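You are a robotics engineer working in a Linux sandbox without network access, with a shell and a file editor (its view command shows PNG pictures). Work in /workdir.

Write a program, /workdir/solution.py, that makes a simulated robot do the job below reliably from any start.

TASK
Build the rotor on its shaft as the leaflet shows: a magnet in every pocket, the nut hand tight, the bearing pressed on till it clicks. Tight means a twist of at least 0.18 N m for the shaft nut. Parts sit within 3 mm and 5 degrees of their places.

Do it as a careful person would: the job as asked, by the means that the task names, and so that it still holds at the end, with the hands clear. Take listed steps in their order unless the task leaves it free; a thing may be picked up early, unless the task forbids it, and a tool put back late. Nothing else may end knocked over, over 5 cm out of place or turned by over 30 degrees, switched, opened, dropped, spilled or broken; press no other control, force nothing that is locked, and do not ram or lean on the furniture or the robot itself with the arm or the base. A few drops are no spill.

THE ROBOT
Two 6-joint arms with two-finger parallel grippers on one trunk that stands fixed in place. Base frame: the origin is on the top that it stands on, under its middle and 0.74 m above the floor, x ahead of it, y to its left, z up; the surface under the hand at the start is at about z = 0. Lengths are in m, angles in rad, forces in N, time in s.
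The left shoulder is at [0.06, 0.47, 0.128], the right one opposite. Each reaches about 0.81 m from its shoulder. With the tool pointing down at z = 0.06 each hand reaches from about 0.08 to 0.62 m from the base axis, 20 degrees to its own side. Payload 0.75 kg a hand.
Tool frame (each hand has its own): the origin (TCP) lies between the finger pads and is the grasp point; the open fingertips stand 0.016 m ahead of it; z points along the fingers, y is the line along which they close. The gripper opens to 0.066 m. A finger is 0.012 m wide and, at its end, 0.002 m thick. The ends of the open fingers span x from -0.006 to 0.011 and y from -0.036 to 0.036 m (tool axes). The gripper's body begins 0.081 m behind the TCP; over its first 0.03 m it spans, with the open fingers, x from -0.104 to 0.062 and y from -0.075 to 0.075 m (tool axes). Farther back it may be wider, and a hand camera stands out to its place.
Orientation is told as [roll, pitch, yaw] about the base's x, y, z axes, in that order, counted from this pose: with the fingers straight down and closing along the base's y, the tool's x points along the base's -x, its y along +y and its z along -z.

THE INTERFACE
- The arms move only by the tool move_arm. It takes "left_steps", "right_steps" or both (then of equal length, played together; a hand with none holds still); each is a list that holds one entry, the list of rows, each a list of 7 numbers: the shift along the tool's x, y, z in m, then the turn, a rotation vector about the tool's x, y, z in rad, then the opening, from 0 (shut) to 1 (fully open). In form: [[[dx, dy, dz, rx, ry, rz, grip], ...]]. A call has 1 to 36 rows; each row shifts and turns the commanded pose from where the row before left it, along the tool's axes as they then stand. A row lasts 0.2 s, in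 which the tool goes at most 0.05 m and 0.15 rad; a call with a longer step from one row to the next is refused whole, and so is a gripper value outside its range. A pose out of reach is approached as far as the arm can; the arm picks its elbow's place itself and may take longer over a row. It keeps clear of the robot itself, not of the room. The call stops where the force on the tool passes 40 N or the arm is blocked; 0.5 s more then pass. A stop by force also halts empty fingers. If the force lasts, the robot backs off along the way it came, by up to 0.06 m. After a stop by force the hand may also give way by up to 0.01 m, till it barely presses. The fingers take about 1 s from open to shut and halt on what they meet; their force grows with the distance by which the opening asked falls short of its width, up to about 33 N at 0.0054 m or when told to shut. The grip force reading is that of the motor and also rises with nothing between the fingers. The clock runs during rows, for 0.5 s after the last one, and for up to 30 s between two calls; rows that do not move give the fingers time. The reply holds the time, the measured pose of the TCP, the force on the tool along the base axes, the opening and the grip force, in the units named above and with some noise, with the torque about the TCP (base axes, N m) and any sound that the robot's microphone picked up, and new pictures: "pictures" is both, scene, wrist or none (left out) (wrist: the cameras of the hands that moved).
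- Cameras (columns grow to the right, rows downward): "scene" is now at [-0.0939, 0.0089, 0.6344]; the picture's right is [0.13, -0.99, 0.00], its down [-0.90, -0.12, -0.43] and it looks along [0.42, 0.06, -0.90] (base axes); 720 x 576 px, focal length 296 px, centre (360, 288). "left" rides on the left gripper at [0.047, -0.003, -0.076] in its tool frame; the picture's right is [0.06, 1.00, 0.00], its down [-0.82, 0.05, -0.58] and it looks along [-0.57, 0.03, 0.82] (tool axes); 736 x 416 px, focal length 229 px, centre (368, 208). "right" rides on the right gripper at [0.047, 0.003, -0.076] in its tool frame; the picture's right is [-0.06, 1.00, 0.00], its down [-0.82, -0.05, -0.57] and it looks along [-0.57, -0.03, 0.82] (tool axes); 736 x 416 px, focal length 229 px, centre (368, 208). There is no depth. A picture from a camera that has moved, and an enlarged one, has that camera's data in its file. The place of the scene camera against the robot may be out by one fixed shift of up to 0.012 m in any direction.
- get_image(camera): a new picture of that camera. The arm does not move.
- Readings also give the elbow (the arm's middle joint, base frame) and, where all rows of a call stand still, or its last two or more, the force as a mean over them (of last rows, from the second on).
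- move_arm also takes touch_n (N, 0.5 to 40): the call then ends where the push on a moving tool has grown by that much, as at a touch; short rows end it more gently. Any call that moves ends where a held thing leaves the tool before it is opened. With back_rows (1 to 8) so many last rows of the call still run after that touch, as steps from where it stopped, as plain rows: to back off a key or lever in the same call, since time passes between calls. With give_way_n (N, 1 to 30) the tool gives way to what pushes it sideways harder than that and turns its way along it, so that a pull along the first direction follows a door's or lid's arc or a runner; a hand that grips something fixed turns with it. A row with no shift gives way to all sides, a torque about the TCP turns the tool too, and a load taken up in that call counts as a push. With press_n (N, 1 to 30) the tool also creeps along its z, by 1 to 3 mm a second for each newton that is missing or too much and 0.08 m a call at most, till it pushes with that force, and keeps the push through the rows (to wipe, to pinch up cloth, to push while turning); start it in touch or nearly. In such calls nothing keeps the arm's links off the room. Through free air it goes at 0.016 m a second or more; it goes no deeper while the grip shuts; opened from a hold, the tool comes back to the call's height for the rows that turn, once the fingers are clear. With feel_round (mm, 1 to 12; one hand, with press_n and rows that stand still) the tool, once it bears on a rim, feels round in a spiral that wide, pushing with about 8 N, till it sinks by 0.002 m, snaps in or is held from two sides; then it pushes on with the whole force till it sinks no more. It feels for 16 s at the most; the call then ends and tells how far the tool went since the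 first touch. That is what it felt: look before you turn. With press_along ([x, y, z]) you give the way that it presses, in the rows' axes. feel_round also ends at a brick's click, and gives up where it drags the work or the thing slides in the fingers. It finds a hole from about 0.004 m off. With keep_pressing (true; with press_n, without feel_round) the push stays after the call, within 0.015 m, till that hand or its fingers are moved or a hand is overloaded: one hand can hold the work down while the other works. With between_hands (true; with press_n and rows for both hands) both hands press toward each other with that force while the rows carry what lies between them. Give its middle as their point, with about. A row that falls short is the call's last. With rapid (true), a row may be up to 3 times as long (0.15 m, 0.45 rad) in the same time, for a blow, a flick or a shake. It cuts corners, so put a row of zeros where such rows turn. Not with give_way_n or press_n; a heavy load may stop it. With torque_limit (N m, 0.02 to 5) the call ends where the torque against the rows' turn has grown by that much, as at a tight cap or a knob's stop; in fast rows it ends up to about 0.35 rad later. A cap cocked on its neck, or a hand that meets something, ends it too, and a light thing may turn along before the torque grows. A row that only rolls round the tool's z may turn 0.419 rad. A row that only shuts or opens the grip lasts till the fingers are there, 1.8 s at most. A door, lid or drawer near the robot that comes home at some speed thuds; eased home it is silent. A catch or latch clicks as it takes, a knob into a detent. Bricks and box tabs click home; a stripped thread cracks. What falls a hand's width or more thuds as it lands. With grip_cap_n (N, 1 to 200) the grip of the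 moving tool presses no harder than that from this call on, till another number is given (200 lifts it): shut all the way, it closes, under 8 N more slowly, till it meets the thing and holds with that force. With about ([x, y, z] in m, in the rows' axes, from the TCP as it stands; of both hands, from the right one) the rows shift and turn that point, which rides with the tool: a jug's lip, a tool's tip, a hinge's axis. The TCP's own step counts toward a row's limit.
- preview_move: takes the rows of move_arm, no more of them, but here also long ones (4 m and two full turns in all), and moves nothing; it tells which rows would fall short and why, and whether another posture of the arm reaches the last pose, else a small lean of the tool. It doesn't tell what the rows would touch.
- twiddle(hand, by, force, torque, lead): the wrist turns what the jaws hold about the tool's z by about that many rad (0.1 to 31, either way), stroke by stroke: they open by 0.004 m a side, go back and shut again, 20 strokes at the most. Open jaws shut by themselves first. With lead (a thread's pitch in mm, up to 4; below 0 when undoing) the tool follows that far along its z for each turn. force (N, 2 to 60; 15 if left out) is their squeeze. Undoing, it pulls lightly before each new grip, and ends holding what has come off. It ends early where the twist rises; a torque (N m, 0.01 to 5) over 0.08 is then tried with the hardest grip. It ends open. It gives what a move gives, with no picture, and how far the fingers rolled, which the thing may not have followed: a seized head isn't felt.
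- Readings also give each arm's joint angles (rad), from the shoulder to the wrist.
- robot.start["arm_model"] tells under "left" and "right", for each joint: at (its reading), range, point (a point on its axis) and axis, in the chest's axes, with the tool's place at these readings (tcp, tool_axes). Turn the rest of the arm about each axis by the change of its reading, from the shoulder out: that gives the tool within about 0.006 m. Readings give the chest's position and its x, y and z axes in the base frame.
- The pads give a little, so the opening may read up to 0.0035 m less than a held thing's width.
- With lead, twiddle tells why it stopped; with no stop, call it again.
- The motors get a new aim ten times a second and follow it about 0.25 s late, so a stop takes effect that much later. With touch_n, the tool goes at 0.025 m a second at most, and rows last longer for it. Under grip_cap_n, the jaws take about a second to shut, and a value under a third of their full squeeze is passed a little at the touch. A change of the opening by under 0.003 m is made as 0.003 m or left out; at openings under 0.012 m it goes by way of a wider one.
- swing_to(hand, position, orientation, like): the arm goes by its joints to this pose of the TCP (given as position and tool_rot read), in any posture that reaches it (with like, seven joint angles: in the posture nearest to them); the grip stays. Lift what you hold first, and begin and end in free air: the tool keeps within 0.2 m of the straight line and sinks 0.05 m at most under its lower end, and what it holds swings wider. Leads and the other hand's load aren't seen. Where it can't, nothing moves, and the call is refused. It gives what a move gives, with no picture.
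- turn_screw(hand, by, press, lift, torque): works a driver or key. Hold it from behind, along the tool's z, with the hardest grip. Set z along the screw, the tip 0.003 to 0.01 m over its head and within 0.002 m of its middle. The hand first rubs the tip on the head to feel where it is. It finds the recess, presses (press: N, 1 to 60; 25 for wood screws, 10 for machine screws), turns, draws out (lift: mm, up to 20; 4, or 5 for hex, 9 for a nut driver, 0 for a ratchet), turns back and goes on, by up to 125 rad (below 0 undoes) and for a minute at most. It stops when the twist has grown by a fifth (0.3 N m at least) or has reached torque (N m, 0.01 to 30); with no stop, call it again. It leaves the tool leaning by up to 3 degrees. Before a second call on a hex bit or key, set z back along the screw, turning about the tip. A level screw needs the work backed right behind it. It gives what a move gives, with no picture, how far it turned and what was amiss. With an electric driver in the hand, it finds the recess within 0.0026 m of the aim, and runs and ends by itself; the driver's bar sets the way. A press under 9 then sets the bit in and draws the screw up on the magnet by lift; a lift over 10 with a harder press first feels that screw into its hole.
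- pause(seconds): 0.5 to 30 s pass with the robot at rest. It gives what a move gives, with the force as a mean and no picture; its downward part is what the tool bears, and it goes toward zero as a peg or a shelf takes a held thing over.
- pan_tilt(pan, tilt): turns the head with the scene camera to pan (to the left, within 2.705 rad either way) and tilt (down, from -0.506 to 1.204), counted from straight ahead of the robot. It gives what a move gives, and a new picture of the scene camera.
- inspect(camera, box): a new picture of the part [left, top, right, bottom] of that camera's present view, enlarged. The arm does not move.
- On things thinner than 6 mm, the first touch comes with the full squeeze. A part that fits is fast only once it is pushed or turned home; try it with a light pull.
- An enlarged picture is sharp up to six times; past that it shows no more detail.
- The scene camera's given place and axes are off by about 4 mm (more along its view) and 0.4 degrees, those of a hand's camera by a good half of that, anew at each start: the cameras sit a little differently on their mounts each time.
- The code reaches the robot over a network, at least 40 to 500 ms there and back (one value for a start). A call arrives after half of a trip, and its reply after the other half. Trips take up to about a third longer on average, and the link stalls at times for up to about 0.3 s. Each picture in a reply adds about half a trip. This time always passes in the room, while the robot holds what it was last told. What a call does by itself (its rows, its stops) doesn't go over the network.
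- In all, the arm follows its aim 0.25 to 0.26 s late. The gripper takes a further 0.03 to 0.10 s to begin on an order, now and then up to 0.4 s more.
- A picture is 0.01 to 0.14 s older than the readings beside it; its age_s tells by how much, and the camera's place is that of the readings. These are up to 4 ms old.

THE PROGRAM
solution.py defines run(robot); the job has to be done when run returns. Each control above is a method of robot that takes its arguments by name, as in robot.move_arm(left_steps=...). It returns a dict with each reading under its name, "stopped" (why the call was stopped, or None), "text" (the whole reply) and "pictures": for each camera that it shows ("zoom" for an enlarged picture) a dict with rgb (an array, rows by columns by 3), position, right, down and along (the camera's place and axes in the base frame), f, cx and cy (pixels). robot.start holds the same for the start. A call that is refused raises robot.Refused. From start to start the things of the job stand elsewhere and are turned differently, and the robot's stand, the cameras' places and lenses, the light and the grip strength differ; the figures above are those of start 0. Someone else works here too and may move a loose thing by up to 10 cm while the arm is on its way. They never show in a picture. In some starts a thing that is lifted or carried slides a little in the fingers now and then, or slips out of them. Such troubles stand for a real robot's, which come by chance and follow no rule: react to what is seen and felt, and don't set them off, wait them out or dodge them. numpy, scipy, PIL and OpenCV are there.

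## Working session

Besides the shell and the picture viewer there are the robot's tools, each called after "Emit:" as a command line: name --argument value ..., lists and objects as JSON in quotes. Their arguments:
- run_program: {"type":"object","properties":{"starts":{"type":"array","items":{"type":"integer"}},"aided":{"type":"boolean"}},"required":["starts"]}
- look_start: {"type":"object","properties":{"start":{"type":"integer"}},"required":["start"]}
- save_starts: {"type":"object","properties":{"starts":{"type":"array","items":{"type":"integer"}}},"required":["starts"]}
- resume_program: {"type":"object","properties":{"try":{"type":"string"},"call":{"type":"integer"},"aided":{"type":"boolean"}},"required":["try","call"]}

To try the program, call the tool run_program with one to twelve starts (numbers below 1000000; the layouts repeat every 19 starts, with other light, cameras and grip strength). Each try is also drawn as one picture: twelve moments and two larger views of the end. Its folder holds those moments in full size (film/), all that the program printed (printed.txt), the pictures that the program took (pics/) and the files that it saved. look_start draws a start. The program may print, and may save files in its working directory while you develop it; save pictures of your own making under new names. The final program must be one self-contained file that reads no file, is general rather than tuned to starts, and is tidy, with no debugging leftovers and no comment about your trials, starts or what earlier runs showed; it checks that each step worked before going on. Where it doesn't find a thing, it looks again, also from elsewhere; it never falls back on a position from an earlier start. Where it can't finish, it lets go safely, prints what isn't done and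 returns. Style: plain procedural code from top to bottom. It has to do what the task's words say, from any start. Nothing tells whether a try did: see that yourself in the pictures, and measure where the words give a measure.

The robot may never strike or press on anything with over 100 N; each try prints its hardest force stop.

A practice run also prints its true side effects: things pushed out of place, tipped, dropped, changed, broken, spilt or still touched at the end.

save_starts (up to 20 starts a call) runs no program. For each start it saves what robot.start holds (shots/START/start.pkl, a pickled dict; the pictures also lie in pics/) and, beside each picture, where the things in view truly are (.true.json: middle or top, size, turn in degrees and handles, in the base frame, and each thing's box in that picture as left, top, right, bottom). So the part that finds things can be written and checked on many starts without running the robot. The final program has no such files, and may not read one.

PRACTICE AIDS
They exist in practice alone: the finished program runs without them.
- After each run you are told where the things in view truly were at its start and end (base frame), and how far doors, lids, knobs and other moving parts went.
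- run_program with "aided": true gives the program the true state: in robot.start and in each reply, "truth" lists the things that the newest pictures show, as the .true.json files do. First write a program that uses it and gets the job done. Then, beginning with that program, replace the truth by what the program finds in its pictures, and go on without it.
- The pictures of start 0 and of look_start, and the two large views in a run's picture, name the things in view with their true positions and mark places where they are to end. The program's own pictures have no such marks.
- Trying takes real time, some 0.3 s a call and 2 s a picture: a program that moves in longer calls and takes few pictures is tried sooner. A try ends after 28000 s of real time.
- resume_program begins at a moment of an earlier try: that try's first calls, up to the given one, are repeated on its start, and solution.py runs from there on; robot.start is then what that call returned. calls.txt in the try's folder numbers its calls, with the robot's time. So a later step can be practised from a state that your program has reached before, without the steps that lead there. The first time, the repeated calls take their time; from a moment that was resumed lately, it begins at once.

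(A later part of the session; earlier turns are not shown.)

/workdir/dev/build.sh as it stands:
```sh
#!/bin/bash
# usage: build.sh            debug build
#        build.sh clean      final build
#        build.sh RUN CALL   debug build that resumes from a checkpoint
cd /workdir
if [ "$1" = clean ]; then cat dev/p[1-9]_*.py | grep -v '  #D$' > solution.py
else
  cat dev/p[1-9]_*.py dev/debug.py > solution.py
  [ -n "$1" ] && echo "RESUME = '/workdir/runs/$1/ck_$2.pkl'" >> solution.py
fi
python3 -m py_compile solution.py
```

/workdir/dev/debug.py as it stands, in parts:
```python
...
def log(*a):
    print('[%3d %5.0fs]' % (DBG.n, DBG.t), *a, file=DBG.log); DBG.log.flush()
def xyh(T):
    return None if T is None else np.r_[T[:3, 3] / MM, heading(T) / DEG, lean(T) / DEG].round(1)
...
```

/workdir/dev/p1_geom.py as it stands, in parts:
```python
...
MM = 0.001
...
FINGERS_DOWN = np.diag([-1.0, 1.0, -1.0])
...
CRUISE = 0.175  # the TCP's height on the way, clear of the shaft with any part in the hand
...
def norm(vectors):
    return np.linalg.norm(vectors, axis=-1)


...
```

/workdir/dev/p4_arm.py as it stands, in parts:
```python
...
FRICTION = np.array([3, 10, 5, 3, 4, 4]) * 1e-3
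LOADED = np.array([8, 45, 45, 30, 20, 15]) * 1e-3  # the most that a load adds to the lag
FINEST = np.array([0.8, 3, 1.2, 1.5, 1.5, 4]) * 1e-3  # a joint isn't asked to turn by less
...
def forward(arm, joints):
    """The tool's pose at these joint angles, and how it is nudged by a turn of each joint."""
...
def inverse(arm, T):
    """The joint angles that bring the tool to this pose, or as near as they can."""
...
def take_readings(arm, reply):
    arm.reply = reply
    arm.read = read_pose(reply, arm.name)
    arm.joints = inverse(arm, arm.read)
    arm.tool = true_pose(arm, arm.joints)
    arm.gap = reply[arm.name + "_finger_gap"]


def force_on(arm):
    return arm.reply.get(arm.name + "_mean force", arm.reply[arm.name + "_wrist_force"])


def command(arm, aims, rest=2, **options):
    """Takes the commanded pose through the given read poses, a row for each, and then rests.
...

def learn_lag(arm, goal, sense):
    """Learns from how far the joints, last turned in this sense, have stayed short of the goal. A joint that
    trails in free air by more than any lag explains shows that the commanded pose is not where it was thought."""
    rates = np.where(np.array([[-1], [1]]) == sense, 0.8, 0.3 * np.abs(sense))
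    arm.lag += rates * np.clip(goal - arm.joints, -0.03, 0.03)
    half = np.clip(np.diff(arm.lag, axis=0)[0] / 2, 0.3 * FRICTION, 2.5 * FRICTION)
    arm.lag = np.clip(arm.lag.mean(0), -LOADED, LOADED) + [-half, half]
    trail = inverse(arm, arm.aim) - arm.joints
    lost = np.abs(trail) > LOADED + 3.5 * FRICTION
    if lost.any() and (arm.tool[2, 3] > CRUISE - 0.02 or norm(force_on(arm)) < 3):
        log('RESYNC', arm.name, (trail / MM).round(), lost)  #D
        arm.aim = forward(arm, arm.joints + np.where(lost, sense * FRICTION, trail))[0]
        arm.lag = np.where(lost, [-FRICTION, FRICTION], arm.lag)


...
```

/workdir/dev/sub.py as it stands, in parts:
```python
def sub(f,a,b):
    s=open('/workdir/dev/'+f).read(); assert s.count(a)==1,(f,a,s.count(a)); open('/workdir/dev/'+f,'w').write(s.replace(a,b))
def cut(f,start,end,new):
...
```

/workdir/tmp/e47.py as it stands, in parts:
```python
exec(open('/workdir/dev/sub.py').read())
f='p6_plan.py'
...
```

```bash
cd /workdir; cat dev/p5_look.py dev/p6_plan.py; diff -r dev/old/v12 dev -x old | grep -v '^Only' | head -150
```

```text
# ---------------------------------------------------------------- looking at the table


def scene_view(robot):
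    """The table as one enlarged picture, put together from tiles."""
    whole = robot.get_image(camera="scene")["pictures"]["scene"]
    camera, size = camera_pose(whole), np.array(whole["rgb"].shape[1::-1])
    tile = size // 3
    pixels = project(make_view(whole, camera), CELLS[:, None] + grid(CELL / 2, CELL / 2)).reshape(-1, 2)
    low, high = (np.clip(end, 0, size).astype(int) for end in (pixels.min(0) - 10, pixels.max(0)))
    rgb = cv2.resize(whole["rgb"], None, fx=3, fy=3, interpolation=cv2.INTER_CUBIC)
    for u in range(low[0], high[0], tile[0]):
        for v in range(low[1], high[1], tile[1]):
            corner = np.minimum((u, v), size - tile)
            left, top, right, bottom = box = [*map(int, corner), *map(int, corner + tile)]
            zoom = robot.inspect(camera="scene", box=box)["pictures"]["zoom"]
            rgb[3 * top:3 * bottom, 3 * left:3 * right] = cv2.resize(zoom["rgb"], tuple(3 * tile))
    return make_view(dict(rgb=rgb, f=3 * whole["f"], cx=3 * whole["cx"], cy=3 * whole["cy"]), camera)


def hide_sheets(view):
    """Hides the leaflet, whose drawings look like the parts, and other paper.
    Gives, for each sheet, the points of the table that it covers."""
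    points = grid(0.7, 0.004) + (0.3, 0, 0)
    side = int(np.sqrt(len(points)))
    colours = sample(view.image, project(view, points).reshape(side, side, 2))
    against_table = colours / np.median(colours.reshape(-1, 3)[norm(points - (0.15, 0, 0)) < 0.25], 0)
    warmth = against_table[..., 0] / against_table[..., 2]
    white = (against_table[..., 0] > 1.12) & (warmth > 1.1) & (warmth < 1.3) | (colours.min(-1) > 240)
    white &= ((points[:, 0] > 0) & (points[:, 0] < 0.75) & (np.abs(points[:, 1]) < 0.6)).reshape(side, side)
    count, labels, stats, _ = cv2.connectedComponentsWithStats(white.astype(np.uint8))
    sheets = [points[labels.ravel() == k] for k in range(1, count) if stats[k, cv2.CC_STAT_AREA] > 500]
    for sheet in sheets:
        hide(view, sheet)
    return sheets


def coloured_like(view, part, T):
    """Discs and tray are yellow, stack and stand are not. The small parts mirror what is around them."""
    corners = apply(T, part.solid)
    points = corners.mean(0) + (corners - corners.mean(0)) * np.linspace(0.55, 0.85, 6)[:, None, None]
    red, _, blue = sample(view.image, project(view, points)).T
    return part.radius < 0.02 or (np.median(red / blue) > 1.22) == (part is A_DISC or part is A_TRAY)


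def find_in_scene(view, part, count=1, rest=0.0):
    """The places of so many parts of a kind that lie at the height rest, or of fewer if they aren't all seen."""
    pixel = np.clip(part.radius / 14, 1.8 * MM, 4 * MM)
    found = locate(view, part, CELLS + rest * UP, CELL / 2, pixel, count + 5)
    found = [T for share, T in found if share > 0.55 and coloured_like(view, part, T)][:count]
    for T in found:
        hide(view, apply(T, part.solid))
    return found


def hand_view(arm, centre, radius):
    """The enlarged part of the hand camera's picture that shows a ball round the centre."""
    camera, lens = arm.tool @ arm.mount, arm.lens
    size = np.array(lens["rgb"].shape[1::-1])
    point = apply(inv(camera), centre)
    half = size / size[1] * np.clip(1.2 * radius * lens["f"] / point[2], size[1] / 12, size[1] / 2.1)
    middle = np.clip(point[:2] / point[2] * lens["f"] + (lens["cx"], lens["cy"]), half, size - half)
    box = [*map(int, middle - half), *map(int, middle + half)]
    picture = arm.robot.inspect(camera=arm.name, box=box)["pictures"]["zoom"]
    view = make_view(picture, camera)
    for solid in finger_solids(arm.gap):
        hide(view, apply(arm.tool, solid))
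    return view


# ---------------------------------------------------------------- calibration

# Places round the stand to look from: distance, height, and degrees aside from the way to the shoulder.
LOOKOUTS = [(0.06, 0.2, 0), (0.1, 0.17, 40), (0.11, 0.16, -20), (0.17, 0.11, 10), (0.09, 0.19, 20), (0.14, 0.14, -10)]


def measure_mount(arm):
    """Finds where the hand's camera truly sits, from its view of the fingers."""
    view = make_view(arm.robot.get_image(camera=arm.name)["pictures"][arm.name], arm.mount)
    edges = finger_edges(arm.gap)
    T = best_places(view, [pose()], edges, grid(0.009, 0.001, np.arange(-6, 7) * 0.002), 0.0008)[0]
    T = fit(view, T, edges, (5, 5, 5, 0.1, 0.1, 0.2), (2, 1.5, 1, 0.6, 0.5, 0.4))
    if support(view, T, edges)[0] < 0.8:
        return False
    arm.mount = inv(T) @ arm.mount
    return True


def sight_stand(view, stand, doubt):
    """The stand's pose as this view has it, if it is within doubt (m) of where it is expected."""
    edges = unshaded(view, stand, STAND_BASE, STAND_SOLIDS)
    shifts = grid(doubt, 0.002, np.linspace(-0.7, 0.7, 9) * doubt)
    T = best_places(view, turned(stand, range(-12, 13, 3)), thinned(edges, 90), shifts, 0.002)[0]
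    T = fit(view, T, edges, (10, 10, 10, 5, 5, 5), (5, 4, 3, 2, 1.5, 1))
    results = []
    for turn in grid(9 * DEG, 3 * DEG):
        guess = nudged(T, np.r_[0, 0, 0, turn])
        edges = unshaded(view, guess, STAND, STAND_SOLIDS)
        guess = fit(view, guess, edges, (10, 10, 10, 5, 5, 5), (4, 2.5, 1.5, 1, 0.6))
        results.append((*support(view, guess, edges), guess))
    share, seen, T = max(results, key=lambda entry: entry[0])
    return T if share > 0.72 and seen > 80 else None


def solve_offsets(arm, stand, sights):
    """Sets the joints' offsets so that all sights (joints, the stand in the tool's frame) agree."""
    def misses(x):
        arm.offsets, arm.shift = x[:6], x[6:]
        middle = pose((0, 0, 0.06))
        rows = [difference(true_pose(arm, joints) @ seen @ middle, stand @ middle) for joints, seen in sights]
        scaled = np.array(rows) / np.repeat([0.4 * MM, 0.2 * DEG], 3)
        return np.r_[scaled.ravel(), x[:6] / (3 * DEG), x[6:] / (8 * MM, 8 * MM, 2 * MM)]

    misses(least_squares(misses, np.r_[arm.offsets, arm.shift], x_scale=0.01, loss="soft_l1").x)
    arm.tool = true_pose(arm, arm.joints)


def calibrate(arm, stand):
    """Looks at the stand from several sides to learn how the arm's readings are off. Gives the views."""
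    towards_arm = arm.points[1, :2] - stand[:2, 3]
    beyond_reach = max(0, norm(towards_arm) - 0.55)
    sights, views, mounted = [], [], measure_mount(arm)
    for distance, height, aside in LOOKOUTS:
        azimuth = np.arctan2(towards_arm[1], towards_arm[0]) - arm.side * aside * DEG
        move(arm, hand_pose(stand[:3, 3] + rz(azimuth) @ (distance + beyond_reach, 0, height), azimuth + np.pi), rest=3)
        mounted = mounted or measure_mount(arm)
        view = hand_view(arm, stand[:3, 3] + 0.05 * UP, 0.08 if sights else 0.13)
        T = sight_stand(view, stand, 0.016 if sights else 0.05)
        if mounted and T is not None:
            sights.append((arm.joints, inv(arm.tool) @ T))
            view.camera = stand @ inv(T) @ view.camera
            views.append(view)
            solve_offsets(arm, stand, sights)
        if len(sights) == 4:
            break
    if len(sights) < 2:
        raise Trouble("the %s hand's camera does not find the shaft's stand" % arm.name)
    return views


def face_key(stand, views):
    """The stand's pose, turned so that its x points to the key: the dark stripe on the shaft."""
    heights = np.linspace(55, 80, 12)
    shades = []
    for T in turned(stand, (0, 90, 180, 270)):
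        seen = []
        for view in views:
            stripe, middle = (project(view, apply(T, cuboid([r], [0], heights))) for r in (8.6, 0))
            if unit(view.camera[:2, 3] - T[:2, 3]) @ T[:2, 0] > 0.15 and in_sight(view, stripe).all():
                light = np.percentile(sample(view.image, np.array([stripe, middle])), 90)
                seen.append(np.median(sample(view.image, stripe[None])) / light)
        shades.append(np.mean(seen) if seen else 0.8)
    return turned(stand, [90 * np.argmin(shades)])[0]


# ---------------------------------------------------------------- choosing hand and grasp


def filled(xs, ys, zs):
    return cuboid(*(np.linspace(low, high, int((high - low) / 10) + 2) for low, high in (xs, ys)), zs)


CROSSBAR = filled((-35, 35), (-75, 75), (-75, -112))
BODY = np.vstack([CROSSBAR, filled((30, 65), (-12, 12), (-72, -100)), filled((-110, -30), (-24, 24), (-100, -150)),
                  cuboid((-35, 0, 35), (-35, 0, 35), (-150, -195, -240))])
POLE = np.vstack([cylinder(62, 0, 0), cylinder(62, 500, 500) - (0.175, 0, 0)])
ENOUGH = 0.003  # the least room that a pose has to leave
HEAVY_REACH = 0.6  # farther out, the shoulder does not lift the stack


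def on_rotor(job, P):
    return norm(P[:2, 3] - job.stand[:2, 3]) < 0.045 and P[2, 3] > COLLAR - 0.005


def fixtures(job):
    """The low things that are screwed to the table: the stand's base, the tray, the pegs' bar."""
    screw = cylinder(4.5, 0, 8)
    solids = [apply(job.stand, A_STAND.solid), apply(job.tray, A_TRAY.solid), apply(job.tray, TRAY_PLATE)]
    solids += [apply(job.stand, screw + (x, y, 0.0072)) for x, y in product((-0.043, 0.043), repeat=2)]
    solids += [apply(job.tray, screw + (0, y, 0)) for y in (-0.081, 0.081)]
    solids += [np.vstack([cylinder(16, 0, 14), cylinder(6, 0, 21)]) + peg for peg in job.pegs]
    if len(job.pegs) == 2:
        x, y, _ = job.pegs[1] - job.pegs[0]
        bar = np.vstack([PEG_FOOT @ rz(np.arctan2(y, x)).T + peg for peg in job.pegs])
        solids += [bar, screw + np.mean(job.pegs, 0)]
    return solids


def fixed_solids(job):
    """The robot's pole and shoulders, shifted as the calibration has it, the fixtures, and the sheets."""
    shift = np.mean([arm.shift for arm in job.arms], 0) * (1, 1, 0)
    bases = [cylinder(72, 0, 200) + arm.points[0] * (1, 1, 0) + shift for arm in job.arms]
    sheets = [np.vstack([sheet, sheet + (0.07, 0, 0.27)]) for sheet in job.sheets]
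    return [POLE + shift, *bases, *fixtures(job), *sheets]


def loose_solids(job, but=None):
    return [apply(P, part.solid) for part in LOOSE for P in job.lying[part.name] if P is not but]


def obstacles(job, but=None):
    """The planes that bound each solid on the table, but for the part at that pose, and the rotor if it is there."""
    sizes = [(8.3, 0, 98), (6.3, 0, 123)]
    if but is None or not on_rotor(job, but):
        sizes += [(28, 0, 88), (16, 0, 111)]
    solids = fixed_solids(job) + loose_solids(job, but) + [apply(job.stand, cylinder(*size)) for size in sizes]
    return [ConvexHull(points).equations for points in solids]


def clearance(solids, points):
    return min((points @ planes[:, :3].T + planes[:, 3]).max(1).min() for planes in solids)


def room(arm, T, gap, solids):
    """How far the tool at this pose is from the nearest limit: a solid, the arm's reach, a joint's end,
    a pose that the arm has failed to reach."""
    corners = np.array(finger_solids(gap)).reshape(2, -1, 4, 3)
    fingers = apply(T, np.linspace(corners[:, :-1], corners[:, 1:], 4).reshape(-1, 3)) + 0.003 * UP
    body = apply(T, BODY)
    spare_turn = arm.limits[5, 1] - abs(roll(arm, T) - arm.offsets[5])
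    if is_tilted(T):
        joints = joints_for(arm, T)
        to_ends = np.r_[joints - arm.limits[:, 0], arm.limits[:, 1] - joints]
        spare_turn = min(to_ends.min(), joints[4] - 0.3, 1.9 - abs(joints[3]))
    outline = body if is_tilted(T) else apply(T, CROSSBAR)
    from_base = norm((outline - arm.shift - arm.points[0])[:, :2]).min() - 0.097
    from_barred = [norm(difference(T, B) * np.repeat((1, 0.05), 3)) - 0.04 for B in arm.barred]
    return min(clearance(solids, body), body[:, 2].min(), from_base, 3 * clearance(solids, fingers),
               spare_reach(arm, T), 0.1 * (spare_turn - 4 * DEG), *from_barred)


def merit(room_left):
    """More room is better, but beyond 25 mm hardly so."""
    return np.minimum(room_left, 0.025 + 0.05 * (room_left - 0.025))


def open_for(part):
    return min(part.width + 0.012, FULL_GAP)


def grasp_pose(part, P, turn):
    """The tool's pose to hold the part that is at P, turned so far about the part's axis."""
    return P @ pose(axes=rz(turn)) @ hand_pose((part.pad, 0, part.tips + TIPS), 0)


def grasp_turns(part):
    return np.arange(0, 360, part.period if part is A_NUT or part is A_MAGNET else 10) * DEG


def rooms(job, arm, part, P, rise):
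    """The room at P and on the way up from there, for each of the part's grasps."""
    solids = obstacles(job, P)
    tools = [grasp_pose(part, P, turn) for turn in grasp_turns(part)]
    return np.array([min(room(arm, T, open_for(part), solids), spare_reach(arm, shifted(T, rise * UP))) for T in tools])


def rooms_to_mount(job, arm, part, seat):
    """The room at the seat for each of the part's grasps. Where the seat is a little tight
    for both hands, the best that can be had counts as enough."""
    rise = 0.04 if part is A_MAGNET else SHAFT_TIP + 0.006 - seat[2, 3]
    by_hand = {hand.name: rooms(job, hand, part, seat, rise) for hand in job.arms}
    return by_hand[arm.name] + np.clip(2 * ENOUGH - np.max(list(by_hand.values())), 0, 0.015)


def best_turn(job, arm, part, P, seat):
    """The grasp with the most room for taking the part and for mounting it, or else for taking it.
    Gives its turn, the room for taking and the room for both."""
    to_take = rooms(job, arm, part, P, 0.025)
    to_mount = rooms_to_mount(job, arm, part, seat)
    both = np.minimum(to_take, to_mount if part.name in KEYWAYS else to_mount.max())
    swings = np.abs([roll(arm, grasp_pose(part, P, turn)) - arm.joints[5] for turn in grasp_turns(part)])
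    best = np.argmax(merit(both if both.max() > ENOUGH else to_take) - 0.0005 * swings)
    return grasp_turns(part)[best], to_take[best], both[best]


def choose(job, part, seat):
    """The hand and the part of this kind that suit each other best, and whether that hand can mount it at once."""
    options = []
    for arm, P in product(job.arms, job.lying[part.name]):
        _, to_take, both = best_turn(job, arm, part, P, seat)
        ease = min(0.12, *(spare_reach(arm, grasp_pose(part, Q, 0)) for Q in (P, seat)))
        options.append((both > ENOUGH, merit(both if both > ENOUGH else to_take) + 0.03 * ease, arm, P))
    at_once, _, arm, P = max(options, key=lambda option: option[:2])
    return arm, P, at_once


def levelled(part, P):
    """The pose in which the part stands exactly upright where it is at P."""
    middle = apply(P, part.height / 2 * UP)
    return pose(middle - part.height / 2 * UP, rz(np.arctan2(P[1, 0], P[0, 0])))


def room_to_go_on(job, part, P):
    """The room that either hand has to take the part at P or, if it isn't upright,
    the room that one of them has to spare in setting it up."""
    if abs(P[2, 2]) < 0.9:
        plan = plan_fetch(job, part, P)
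        return plan.room - 2 * ENOUGH if plan.sets_up else -2 * ENOUGH
    return min(rooms(job, arm, part, levelled(part, P), 0.025).max() for arm in job.arms)


def free_spots(job, near):
    """Bare places on the table. Those come first that are near, open, and in reach of both hands."""
    solids = obstacles(job)
    spots = np.array([spot for spot in grid(0.36, 0.024) + (0.2, 0, 0) if 0 < spot[0] < 0.42])
    gaps = np.array([clearance(solids, spot[None] + 0.002 * UP) for spot in spots])
    patches = sample(job.view.image, project(job.view, spots[:, None] + grid(0.032, 0.004)))
    bare = (gaps > 0.04) & (np.ptp(patches, axis=1).max(1) < 0.3 * patches.mean((1, 2)))
    reach = np.array([min(spare_reach(arm, hand_pose(spot + 0.07 * UP, 0)) for arm in job.arms) for spot in spots])
    costs = norm(spots - near * (1, 1, 0)) - 3 * np.minimum(reach, 0.025) - 3 * np.minimum(gaps, 0.07)
    return spots[bare][np.argsort(costs[bare])]


def plan_put(job, arm, part, held, axes, gap):
    """The tool's pose to put the held part down at a free spot, with these axes but for a turn about
    the vertical: where there is room, and if possible also for the next grip."""
    solids, middle, fallbacks = obstacles(job), part.height / 2 * UP, []
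    for spot in free_spots(job, arm.tool[:3, 3])[:100]:
        options = []
        for angle in np.arange(0, 360, 30) * DEG:
            P = pose(spot - rz(angle) @ axes @ middle, rz(angle) @ axes)
            T = shifted(P, -apply(P, part.solid)[:, 2].min() * UP) @ inv(held)
            options.append((merit(room(arm, T, gap, solids)) - 0.001 * abs(roll(arm, T)), T))
        for worth, T in sorted(options, key=lambda option: -option[0])[:4]:
            if worth > 0:
                later = room_to_go_on(job, part, T @ held)
                if min(worth, later) > 2 * ENOUGH:
                    return T
                fallbacks.append((min(worth, 2 * ENOUGH) + np.clip(later, -2 * ENOUGH, 2 * ENOUGH) / 4, T))
    if not fallbacks:
        raise Trouble("there is no room to put the %s down" % part.name)
    return max(fallbacks, key=lambda option: option[0])[1]


def fetch_options(job, arm, part, P, spare, aside):
    """Grips on a part however it lies, with the opening so much wider than it, and so far (a share of
    its length) off its middle. Best are those after which a turn about the closing line sets it up."""
    solids, corners, middle = obstacles(job, P), apply(P, part.solid), apply(P, part.height / 2 * UP)
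    lines = [P[:3, :3] @ rz(a * DEG)[:, 1] for a in range(0, 360, {"magnet": 90, "nut": 30}.get(part.name, 10))]
    for y, pitch in product(lines + [P[:3, 2], -P[:3, 2]], np.array([0, 40, -47]) * DEG):
        slope, y = abs(y[2]), unit(y * (1, 1, 0))
        if slope > 0.6:
            continue
        x, gap = np.cross(UP, y), min(np.ptp(corners @ y) + spare, FULL_GAP)
        turns = np.arctan2(P[:3, 2] @ x, P[2, 2]) + np.pi * np.arange(-1, 2)
        turns = [turn for turn in turns if -53 * DEG < pitch + turn < 46 * DEG and abs(P[:3, 2] @ y) < 0.6]
        axes = rot(pitch * y) @ np.c_[x, y, -UP]
        T = pose(middle + aside * np.ptp(corners @ x) * x, axes) @ pose((-0.0035, 0, 0.006 - TIPS))
        lowest = min(apply(T, finger)[:, 2].min() for finger in finger_solids(gap))
        T = shifted(T, -axes[:, 2] * max(0, corners[:, 2].min() - lowest) / np.cos(pitch))
        room_left = min(room(arm, shifted(T, -back * axes[:, 2]), gap, solids) for back in (0, 0.03))
        if part is A_STACK:
            room_left = min(room_left, HEAVY_REACH - norm((middle - arm.points[1])[:2]))
        sets_up = bool(turns) and room_left > (2 * ENOUGH if pitch != 0 else 0)
        turn = rot(turns[0] * y) if sets_up and abs(turns[0]) > 10 * DEG else np.eye(3)
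        failures = sum(norm(middle - place) < 0.008 and abs(y @ across) > 0.9 for place, across in job.failed)
        worth = merit(room_left) + 0.03 * sets_up - 0.03 * slope - 0.005 * abs(pitch) - 0.006 * failures
        yield SimpleNamespace(worth=worth, room=room_left, arm=arm, tool=T, gap=gap, turn=turn, sets_up=sets_up)


def plan_fetch(job, part, P):
    """The best grip on a part however it lies. Narrow ones are tried only where it is cramped."""
    options = []
    for spare, aside in [(0.012, 0), (0.007, 0), (0.007, 0.3), (0.007, -0.3)][:4 if part is A_MAGNET else 2]:
        options += [option for arm in job.arms for option in fetch_options(job, arm, part, P, spare, aside)]
        best = max(options, key=lambda option: option.worth)
        if best.worth > 3 * ENOUGH:
            break
    return best


diff -r -x old dev/old/v12/p4_arm.py dev/p4_arm.py
84a85,88
> def force_on(arm):
>     return arm.reply.get(arm.name + "_mean force", arm.reply[arm.name + "_wrist_force"])
> 
> 
134c138
<     if lost.any() and arm.tool[2, 3] > CRUISE - 0.02:
---
>     if lost.any() and (arm.tool[2, 3] > CRUISE - 0.02 or norm(force_on(arm)) < 3):
148a153,154
>     if done and learn and np.abs(path[-1] - arm.joints).max() > 0.012:
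>         done = command(arm, [], rest=3)  # the arm may still be catching up
175,178d180
< def upward_force(arm):
<     return arm.reply.get(arm.name + "_mean force", arm.reply[arm.name + "_wrist_force"])[2]
< 
< 
187c189
<         short, force = (step[:3, 3] - arm.tool[:3, 3]) @ T[:3, 2], upward_force(arm)
---
>         short, force = (step[:3, 3] - arm.tool[:3, 3]) @ T[:3, 2], force_on(arm)[2]
201c203
<     free = min(upward_force(arm), 1)
---
>     free = min(force_on(arm)[2], 1)
208c210
<         if upward_force(arm) - free > (4 if depth > -0.004 else 8):
---
>         if force_on(arm)[2] - free > (4 if depth > -0.004 else 8):
diff -r -x old dev/old/v12/p7_handle.py dev/p7_handle.py
48,49c48,49
<         shifts = cuboid(np.arange(-5, 6), [0], slides)
<         T = closest_fit(view, turned(held, range(-9, 10, 3)), edges, shifts, (1, 0.5, 1.5, 1, 3, 3))
---
>         shifts = cuboid(np.arange(-13, 14), [0], slides)
>         T = closest_fit(view, turned(held, range(-15, 16, 3)), edges, shifts, (1, 0.5, 1.5, 1, 3, 3))
68c68,69
<     """Opens to the gap and takes the hand up."""
---
>     """Opens to the gap and takes the hand up. Fingers that have shut on nothing
>     rise before they open, as they may be in the bore of what they have lost."""
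69a71,73
>     if arm.gap < 0.002:
>         with suppress(Slipped):
>             move(arm, shifted(arm.tool, 0.015 * UP), 0.005, learn=False)
80c84
<         if upward_force(arm) < -10 and arm.tool[2, 3] < start[2, 3] + rise / 2:
---
>         if force_on(arm)[2] < -10 and arm.tool[2, 3] < start[2, 3] + rise / 2:
diff -r -x old dev/old/v12/p8_mount.py dev/p8_mount.py
47c47,48
<     """Brings the part over the shaft's tip, takes it down as far as it goes, and lets go."""
---
>     """Brings the part over the shaft's tip, takes it down and lets go. If it stays far above its seat,
>     it is lifted off again instead. Tells whether it has let go."""
53c54,56
<     lower(arm, held, seat, 0.006, 4)
---
>     if lower(arm, held, seat, 0.006, 4) > 0.012:
>         move(arm, at_height(arm.tool, CRUISE), 0.005, learn=False)
>         return False
54a58
>     return True
89,92c93
<     if part is A_MAGNET:
<         return drop_in(job, arm, held, seat)
<     slide_on(arm, part, held, seat)
<     return True
---
>     return drop_in(job, arm, held, seat) if part is A_MAGNET else slide_on(arm, part, held, seat)
diff -r -x old dev/old/v12/p9_a_astray.py dev/p9_a_astray.py
95,96c95,96
<         off_axis = norm((middle - job.stand[:3, 3])[:2])
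<         return untried * (off_axis > 0.8 * part.radius or off_axis < 0.005 and abs(P[2, 2]) > 0.9)
---
>         off_axis, level = norm((middle - job.stand[:3, 3])[:2]), abs(P[2, 2])
>         return untried * (off_axis > max(0.008, 0.8 * part.radius * level) or off_axis < 0.005 and level > 0.9)
146c146
<         on_stand = job.stand[:3, 3] + STACK_TOP * UP, 0.025, (-0.008, 0)
---
>         on_stand = [(job.stand[:3, 3] + STACK_TOP * UP, 0.025, (-0.008, 0))]
148c148,149
<         on_stand = seat[:3, 3], 0.009, np.arange(0, SHAFT_TIP - seat[2, 3], 0.012)
---
>         on_stand = [(seat[:3, 3], 0.009, np.arange(0, SHAFT_TIP - seat[2, 3], 0.012)),
>                     (job.stand[:3, 3] + min(seat[2, 3], NUT_SEAT) * UP, 0.025, (0,))]
150c151
<         yield on_stand
---
>         yield from on_stand
166c167
<     yield on_stand
---
>     yield from on_stand
```

```bash
cd /workdir; tail -40 solution.py; ls runs | tail -8; cat runs/051*/printed.txt | head -40; grep -c RESYNC runs/04[0-9]*/log.txt 2>/dev/null | tail -30
```

```text
    if not gets_to(arm, T):
        raise Trouble("the %s arm does not reach far enough" % arm.name)


def park(arm):
    place = hand_pose((0.27, 0.44 * arm.side, 0.22), 0)
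    if norm(arm.tool[:3, 3] - place[:3, 3]) > 0.04:
        travel(arm, place)


def set_opening(arm, gap):
    arm.opening = gap
    with suppress(Slipped):
        command(arm, [], rest=3)



np.set_printoptions(precision=0, suppress=True, linewidth=200)
def run(robot):
    arm = make_arm(robot, 'left')
    def show(tag):
        print('%-8s' % tag, arm.reply['time_s'], 'trail', (inverse(arm, arm.aim) - arm.joints) * 1e3, 'cart', difference(arm.aim, arm.read) * 1e3)
    def go(T, tag, stride=0.035):
        command(arm, line(arm, arm.aim, T, stride)); show(tag)
    def swing(T):
        angles = Rotation.from_matrix(T[:3, :3] @ FINGERS_DOWN).as_euler('xyz')
        r = robot.swing_to(hand='left', position=[*map(float, T[:3, 3])], orientation=[*map(float, angles)], like=[*map(float, arm.reply['left_joint angles'])])
        print([l for l in r['text'].split('\n') if not l.startswith(('left_', 'right', 'chest', 'head'))])
        take_readings(arm, r); arm.aim = T; show('swung')
    far = hand_pose((0.2, 0.05, 0.2), 0)
    mid = hand_pose((0.3, 0.15, 0.2), 0)
    def tour():
        go(far, 'far'); go(mid, 'mid'); go(far, 'far'); go(shifted(far, (0.01, 0, 0)), 'x+'); go(far, 'x-')
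    tour()
    arm.aim = nudged(arm.aim, np.array([0.005, 0, 0, 0.04, 0, 0.03]))
    tour()
    swing(arm.read)
    tour()
    swing(arm.aim)
    tour()
045_start1023
046_start1013
046_start1021
047_start1021
048_start1013
049_start1013
050_start1013
051_start1013
far      2.2 trail [  2.   8. -11.  -1.  -5.  -4.] cart [ 1. -4. -0. -7. -3.  2.]
mid      4.2 trail [ -1. -19.  10.   2.  -5.   5.] cart [ -1.   2.   4. -12.  -7.  -3.]
far      6.2 trail [-2.  7. -7.  4.  4.  0.] cart [ 1. -1. -1.  2.  5.  2.]
x+       7.4 trail [-5.  5. -3.  4.  2.  8.] cart [ 1. -0. -1.  2.  5. -3.]
x-       8.6 trail [-2. -7.  4.  4. -3.  2.] cart [-0.  1.  2. -7.  2. -0.]
far      9.8 trail [ -8.  16. -44.  -7.  48. -18.] cart [ 5.  1.  6. 21. -0. 26.]
mid      11.8 trail [  2.  -7. -19. -23.  41. -30.] cart [ 0.  6.  9. 26. -9. 26.]
far      13.7 trail [ -4.  36. -52.  -9.  52. -30.] cart [ 4. -1. -1. 38.  3. 33.]
x+       14.9 trail [ -3.  37. -52. -10.  53. -26.] cart [ 4. -1. -1. 39.  3. 28.]
x-       16.1 trail [ -2.  24. -40. -11.  46. -32.] cart [ 3.  0.  2. 31. -1. 33.]
['time_s: 16.9']
swung    16.9 trail [ 0. -6. -3.  1.  1. -0.] cart [-0.  0.  4. -8. -2.  0.]
far      18.1 trail [ -2.  -7. -13.  -0.   3.  -0.] cart [  1.  -1.   7. -16.  -5.   2.]
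mid      20.1 trail [ -1. -32.  11.   2. -12.   4.] cart [ -1.   2.  10. -28. -19.  -3.]
far      22.1 trail [ -1.  -1. -14.  -0.  -2.  -1.] cart [  1.  -3.   5. -16.  -5.   2.]
x+       23.3 trail [ -4.  -3. -13.   0.  -1.   7.] cart [  3.  -2.   5. -16.  -6.  -3.]
x-       24.5 trail [  2. -15.   1.  -0.  -8.  -4.] cart [ -1.  -1.   7. -21.  -7.   2.]
['time_s: 25.3']
swung    25.3 trail [  1. -15.   0.  -0.  -7.  -1.] cart [ -0.  -0.   7. -21.  -7.   0.]
far      26.5 trail [  0. -15.  -1.   1.  -6.  -0.] cart [ -0.  -0.   7. -21.  -5.   0.]
mid      28.5 trail [ -3. -27.   1.   3.  -7.   7.] cart [  0.   1.  10. -28. -18.  -4.]
far      30.5 trail [-2. -6. -9. -0. -2. -1.] cart [  1.  -1.   5. -16.  -5.   3.]
x+       31.7 trail [ -4.  -7. -11.   0.   1.   7.] cart [  2.  -1.   6. -16.  -6.  -3.]
x-       32.9 trail [ -1. -19.   1.   0.  -6.   1.] cart [  0.   0.   8. -23.  -7.   0.]
runs/040_start106/log.txt:1
runs/040_start107/log.txt:2
runs/040_start108/log.txt:2
runs/040_start109/log.txt:1
runs/040_start110/log.txt:4
runs/040_start111/log.txt:4
runs/040_start112/log.txt:0
runs/040_start113/log.txt:1
runs/040_start114/log.txt:2
runs/040_start115/log.txt:0
runs/040_start116/log.txt:7
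runs/040_start96/log.txt:0
runs/041_start107/log.txt:0
runs/041_start117/log.txt:0
runs/041_start118/log.txt:2
runs/041_start119/log.txt:0
runs/041_start120/log.txt:10
runs/041_start121/log.txt:3
runs/043_start1001/log.txt:0
runs/046_start1013/log.txt:8
runs/046_start1021/log.txt:3
runs/049_start1013/log.txt:7
```

```bash
cd /workdir; cat > /tmp/e.py <<'EOF'
exec(open('/workdir/dev/sub.py').read())
f='p4_arm.py'
import os
os.chdir('/workdir/dev')
sub(f,'''    if done and learn and np.abs(path[-1] - arm.joints).max() > 0.012:
        done = command(arm, [], rest=3)  # the arm may still be catching up
''','')
sub(f,'''    if lost.any() and (arm.tool[2, 3] > CRUISE - 0.02 or norm(force_on(arm)) < 3):
        log('RESYNC', arm.name, (trail / MM).round(), lost)  #D
        arm.aim = forward(arm, arm.joints + np.where(lost, sense * FRICTION, trail))[0]
        arm.lag = np.where(lost, [-FRICTION, FRICTION], arm.lag)
''','''    if lost.any() and arm.tool[2, 3] > CRUISE - 0.02:
        log('RESYNC', arm.name, (trail / MM).round(), lost, xyh(arm.tool), (arm.lag.mean(0) / MM).round())  #D
        with suppress(arm.robot.Refused):
            aim_anew(arm, forward(arm, arm.joints + np.where(lost, sense * FRICTION, trail))[0])
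            arm.lag = np.where(lost, [-FRICTION, FRICTION], arm.lag)
            log('  anew', ((inverse(arm, arm.aim) - arm.joints) / MM).round(), xyh(arm.tool))  #D
''')
sub(f,'''def learn_lag(arm, goal, sense):''','''def aim_anew(arm, aim):
    """Names the commanded pose outright, so that it is known again."""
    angles = Rotation.from_matrix(aim[:3, :3] @ FINGERS_DOWN).as_euler("xyz")
    posture = [*map(float, arm.reply[arm.name + "_joint angles"])]
    reply = arm.robot.swing_to(hand=arm.name, position=aim[:3, 3].tolist(), orientation=angles.tolist(), like=posture)
    take_readings(arm, reply)
    arm.aim = arm.read if reply["stopped"] else aim


def learn_lag(arm, goal, sense):''')
sub(f,'[8, 45, 45, 30, 20, 15]','[8, 57, 50, 30, 23, 15]')
EOF
cat dev/sub.py; python3 /tmp/e.py; dev/build.sh; sed -n 125,175p dev/p4_arm.py; grep -h RESYNC runs/04[016]*/log.txt | head -70
```

```text
def sub(f,a,b):
    s=open('/workdir/dev/'+f).read(); assert s.count(a)==1,(f,a,s.count(a)); open('/workdir/dev/'+f,'w').write(s.replace(a,b))
def cut(f,start,end,new):
    s=open('/workdir/dev/'+f).read(); assert s.count(start)==1,(f,start,s.count(start)); i=s.index(start); j=s.index(end,i+1) if end else len(s)
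    open('/workdir/dev/'+f,'w').write(s[:i]+new+s[j:])
    """The tool with its fingers straight down. At yaw 0 its camera is on the side of -x."""
    return pose(position, rz(yaw) @ FINGERS_DOWN)


def aim_anew(arm, aim):
    """Names the commanded pose outright, so that it is known again."""
    angles = Rotation.from_matrix(aim[:3, :3] @ FINGERS_DOWN).as_euler("xyz")
    posture = [*map(float, arm.reply[arm.name + "_joint angles"])]
    reply = arm.robot.swing_to(hand=arm.name, position=aim[:3, 3].tolist(), orientation=angles.tolist(), like=posture)
    take_readings(arm, reply)
    arm.aim = arm.read if reply["stopped"] else aim


def learn_lag(arm, goal, sense):
    """Learns from how far the joints, last turned in this sense, have stayed short of the goal. A joint that
    trails in free air by more than any lag explains shows that the commanded pose is not where it was thought."""
    rates = np.where(np.array([[-1], [1]]) == sense, 0.8, 0.3 * np.abs(sense))
    arm.lag += rates * np.clip(goal - arm.joints, -0.03, 0.03)
    half = np.clip(np.diff(arm.lag, axis=0)[0] / 2, 0.3 * FRICTION, 2.5 * FRICTION)
    arm.lag = np.clip(arm.lag.mean(0), -LOADED, LOADED) + [-half, half]
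    trail = inverse(arm, arm.aim) - arm.joints
    lost = np.abs(trail) > LOADED + 3.5 * FRICTION
    if lost.any() and arm.tool[2, 3] > CRUISE - 0.02:
        log('RESYNC', arm.name, (trail / MM).round(), lost, xyh(arm.tool), (arm.lag.mean(0) / MM).round())  #D
        with suppress(arm.robot.Refused):
            aim_anew(arm, forward(arm, arm.joints + np.where(lost, sense * FRICTION, trail))[0])
            arm.lag = np.where(lost, [-FRICTION, FRICTION], arm.lag)
            log('  anew', ((inverse(arm, arm.aim) - arm.joints) / MM).round(), xyh(arm.tool))  #D


def drive(arm, path, rest=2, learn=True, **options):
    """Takes the joints through a path of readings, kept off their ends, with each command ahead by the joint's lag."""
    path = np.clip(path, *(arm.limits + (0.06, -0.06)).T)
    aims, reached, sense = [], arm.joints, np.zeros(6)
    for joints in path:
        going = np.abs(joints - reached) > FINEST
        sense, reached = np.where(going, np.sign(joints - reached), sense), np.where(going, joints, reached)
        aims.append(forward(arm, joints + arm.lag.mean(0) + sense * np.diff(arm.lag, axis=0)[0] / 2)[0])
    done = command(arm, aims, rest, **options)
    if done and learn:
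        learn_lag(arm, path[-1], sense)
    return done


def move(arm, T, stride=0.035, **options):
    return drive(arm, [joints_for(arm, P) for P in line(arm, arm.tool, T, stride)], **options)


def settle(arm, T, slack, tries=8):
    """Brings the tool to within slack of the pose: sideways (mm), in height (mm), in turn (degrees)."""
    weights = 1 / (np.repeat(slack, (2, 1, 3)) * np.repeat([MM, DEG], 3))
[542   886s] RESYNC right [ 26. -29.  14. -19.  13.  35.] [ True False False False False  True]
[774  1350s] RESYNC left [-19. -16.  -3.  21.  -1.  -9.] [ True False False False False False]
[906  1648s] RESYNC left [ 28.  28. -35. -21.  -3. -22.] [ True False False False False False]
[506   958s] RESYNC right [  7. -28.  13. -14.  15.  29.] [False False False False False  True]
[521   984s] RESYNC right [19. -3.  5. -6.  4. 16.] [ True False False False False False]
[560   977s] RESYNC right [ 17. -30.   1. -21.  13.  33.] [False False False False False  True]
[  1     4s] RESYNC left [ 25.  -1.  -3. -19.  -2. -24.] [ True False False False False False]
[ 23    37s] RESYNC left [-27.  19. -32.   1.  21.   5.] [ True False False False False False]
[122   198s] RESYNC left [ 26.  -2.  -9. -17.  14. -32.] [ True False False False False  True]
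[624  1019s] RESYNC right [ 23. -26.   7. -19.  19.  39.] [ True False False False False  True]
[  1     4s] RESYNC left [ 21.  -7.   4. -16.  -4. -22.] [ True False False False False False]
[ 23    47s] RESYNC left [-29.  23. -20.   7.   4.   9.] [ True False False False False False]
[136   262s] RESYNC left [ 36.   4. -25. -20.  10. -24.] [ True False False False False False]
[389   721s] RESYNC left [-25.  16. -17.   0.   4.  -0.] [ True False False False False False]
[493   827s] RESYNC right [ 12. -22.  13. -14.  10.  38.] [False False False False False  True]
[520   923s] RESYNC right [22.  6. -1.  3.  1. 36.] [ True False False False False  True]
[574   999s] RESYNC right [ 24.  -9.   7. -17.  -3.  31.] [ True False False False False  True]
[287   416s] RESYNC left [ 23.  -0. -18. -22.  10. -31.] [ True False False False False  True]
[406   618s] RESYNC left [ -2. -36.  79.   0. -40.   5.] [False False  True False  True False]
[444   671s] RESYNC left [-31. -14. -27.  11.  18.  25.] [ True False False False False False]
[473   728s] RESYNC left [ 26. -29. -20.  -2.  19.   6.] [ True False False False False False]
[546   832s] RESYNC left [-30. -15. -30.   9.  17.  28.] [ True False False False False False]
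[619   953s] RESYNC left [ 25. -28. -18.  -5.  12.   7.] [ True False False False False False]
[876  1456s] RESYNC left [ 21.  20. -26. -15.   1. -10.] [ True False False False False False]
[484   918s] RESYNC right [20. -3.  3. -4. -4. 20.] [ True False False False False False]
[507   952s] RESYNC right [-22.  11. -24.  -2.   7.  -4.] [ True False False False False False]
[ 21    36s] RESYNC right [ 20.   3. -16. -16.   3.  16.] [ True False False False False False]
[ 33    59s] RESYNC right [-27.  18. -24.   3.  11.   1.] [ True False False False False False]
[ 59    94s] RESYNC right [ 27.   3. -23. -13.   8.  22.] [ True False False False False False]
[ 68   100s] RESYNC right [-32.  18. -25.   3.  15. -11.] [ True False False False False False]
[125   224s] RESYNC right [ 23.  -1. -20. -19.  13.  14.] [ True False False False False False]
[148   261s] RESYNC left [ 19.  -8. -13. -15.  12. -22.] [ True False False False False False]
[162   276s] RESYNC left [-27.   3.  -0.   6.  -4.  -2.] [ True False False False False False]
[290   473s] RESYNC right [-19.  16. -16.   0.   7.  -6.] [ True False False False False False]
[341   581s] RESYNC right [ 25.   3. -11. -20.   3.  28.] [ True False False False False False]
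[350   588s] RESYNC right [-24.  15. -15.   4.   2.   2.] [ True False False False False False]
[ 55    90s] RESYNC right [ 21.   8. -16. -11.   5.  22.] [ True False False False False False]
[ 64    97s] RESYNC right [-20.   8. -16.   4.   5.   3.] [ True False False False False False]
[403   735s] RESYNC right [-20.  -5. -11.  15. -10. -13.] [ True False False False False False]
[300   451s] RESYNC right [ 19.   5. -13. -18.  10.  23.] [ True False False False False False]
[301   456s] RESYNC left [ -3. -36.  67.  10. -34.   2.] [False False  True False False False]
[323   483s] RESYNC left [ -6. -42.  -7.  29. -38.   7.] [False False False False  True False]
[343   510s] RESYNC left [-29.  -6.   9.  33.  -1.  20.] [ True False False False False False]
[344   513s] RESYNC right [-19.  10. -16.  -5.   9.   3.] [ True False False False False False]
[372   560s] RESYNC left [ 24. -12. -46.  22.  18.   2.] [ True False False False False False]
[425   636s] RESYNC left [-21.  -6.  -4.  30.   6.  23.] [ True False False False False False]
[524   781s] RESYNC left [ 20. -44.  -8.  22.  -5.  -3.] [ True False False False False False]
[525   853s] RESYNC right [  8. -29.  21. -17.  -0.  31.] [False False False False False  True]
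[540   873s] RESYNC right [ 23. -16.  28.  -4.  -9.  12.] [ True False False False False False]
[578   921s] RESYNC right [-25. -24.  -2. -17.   9. -20.] [ True False False False False False]
```

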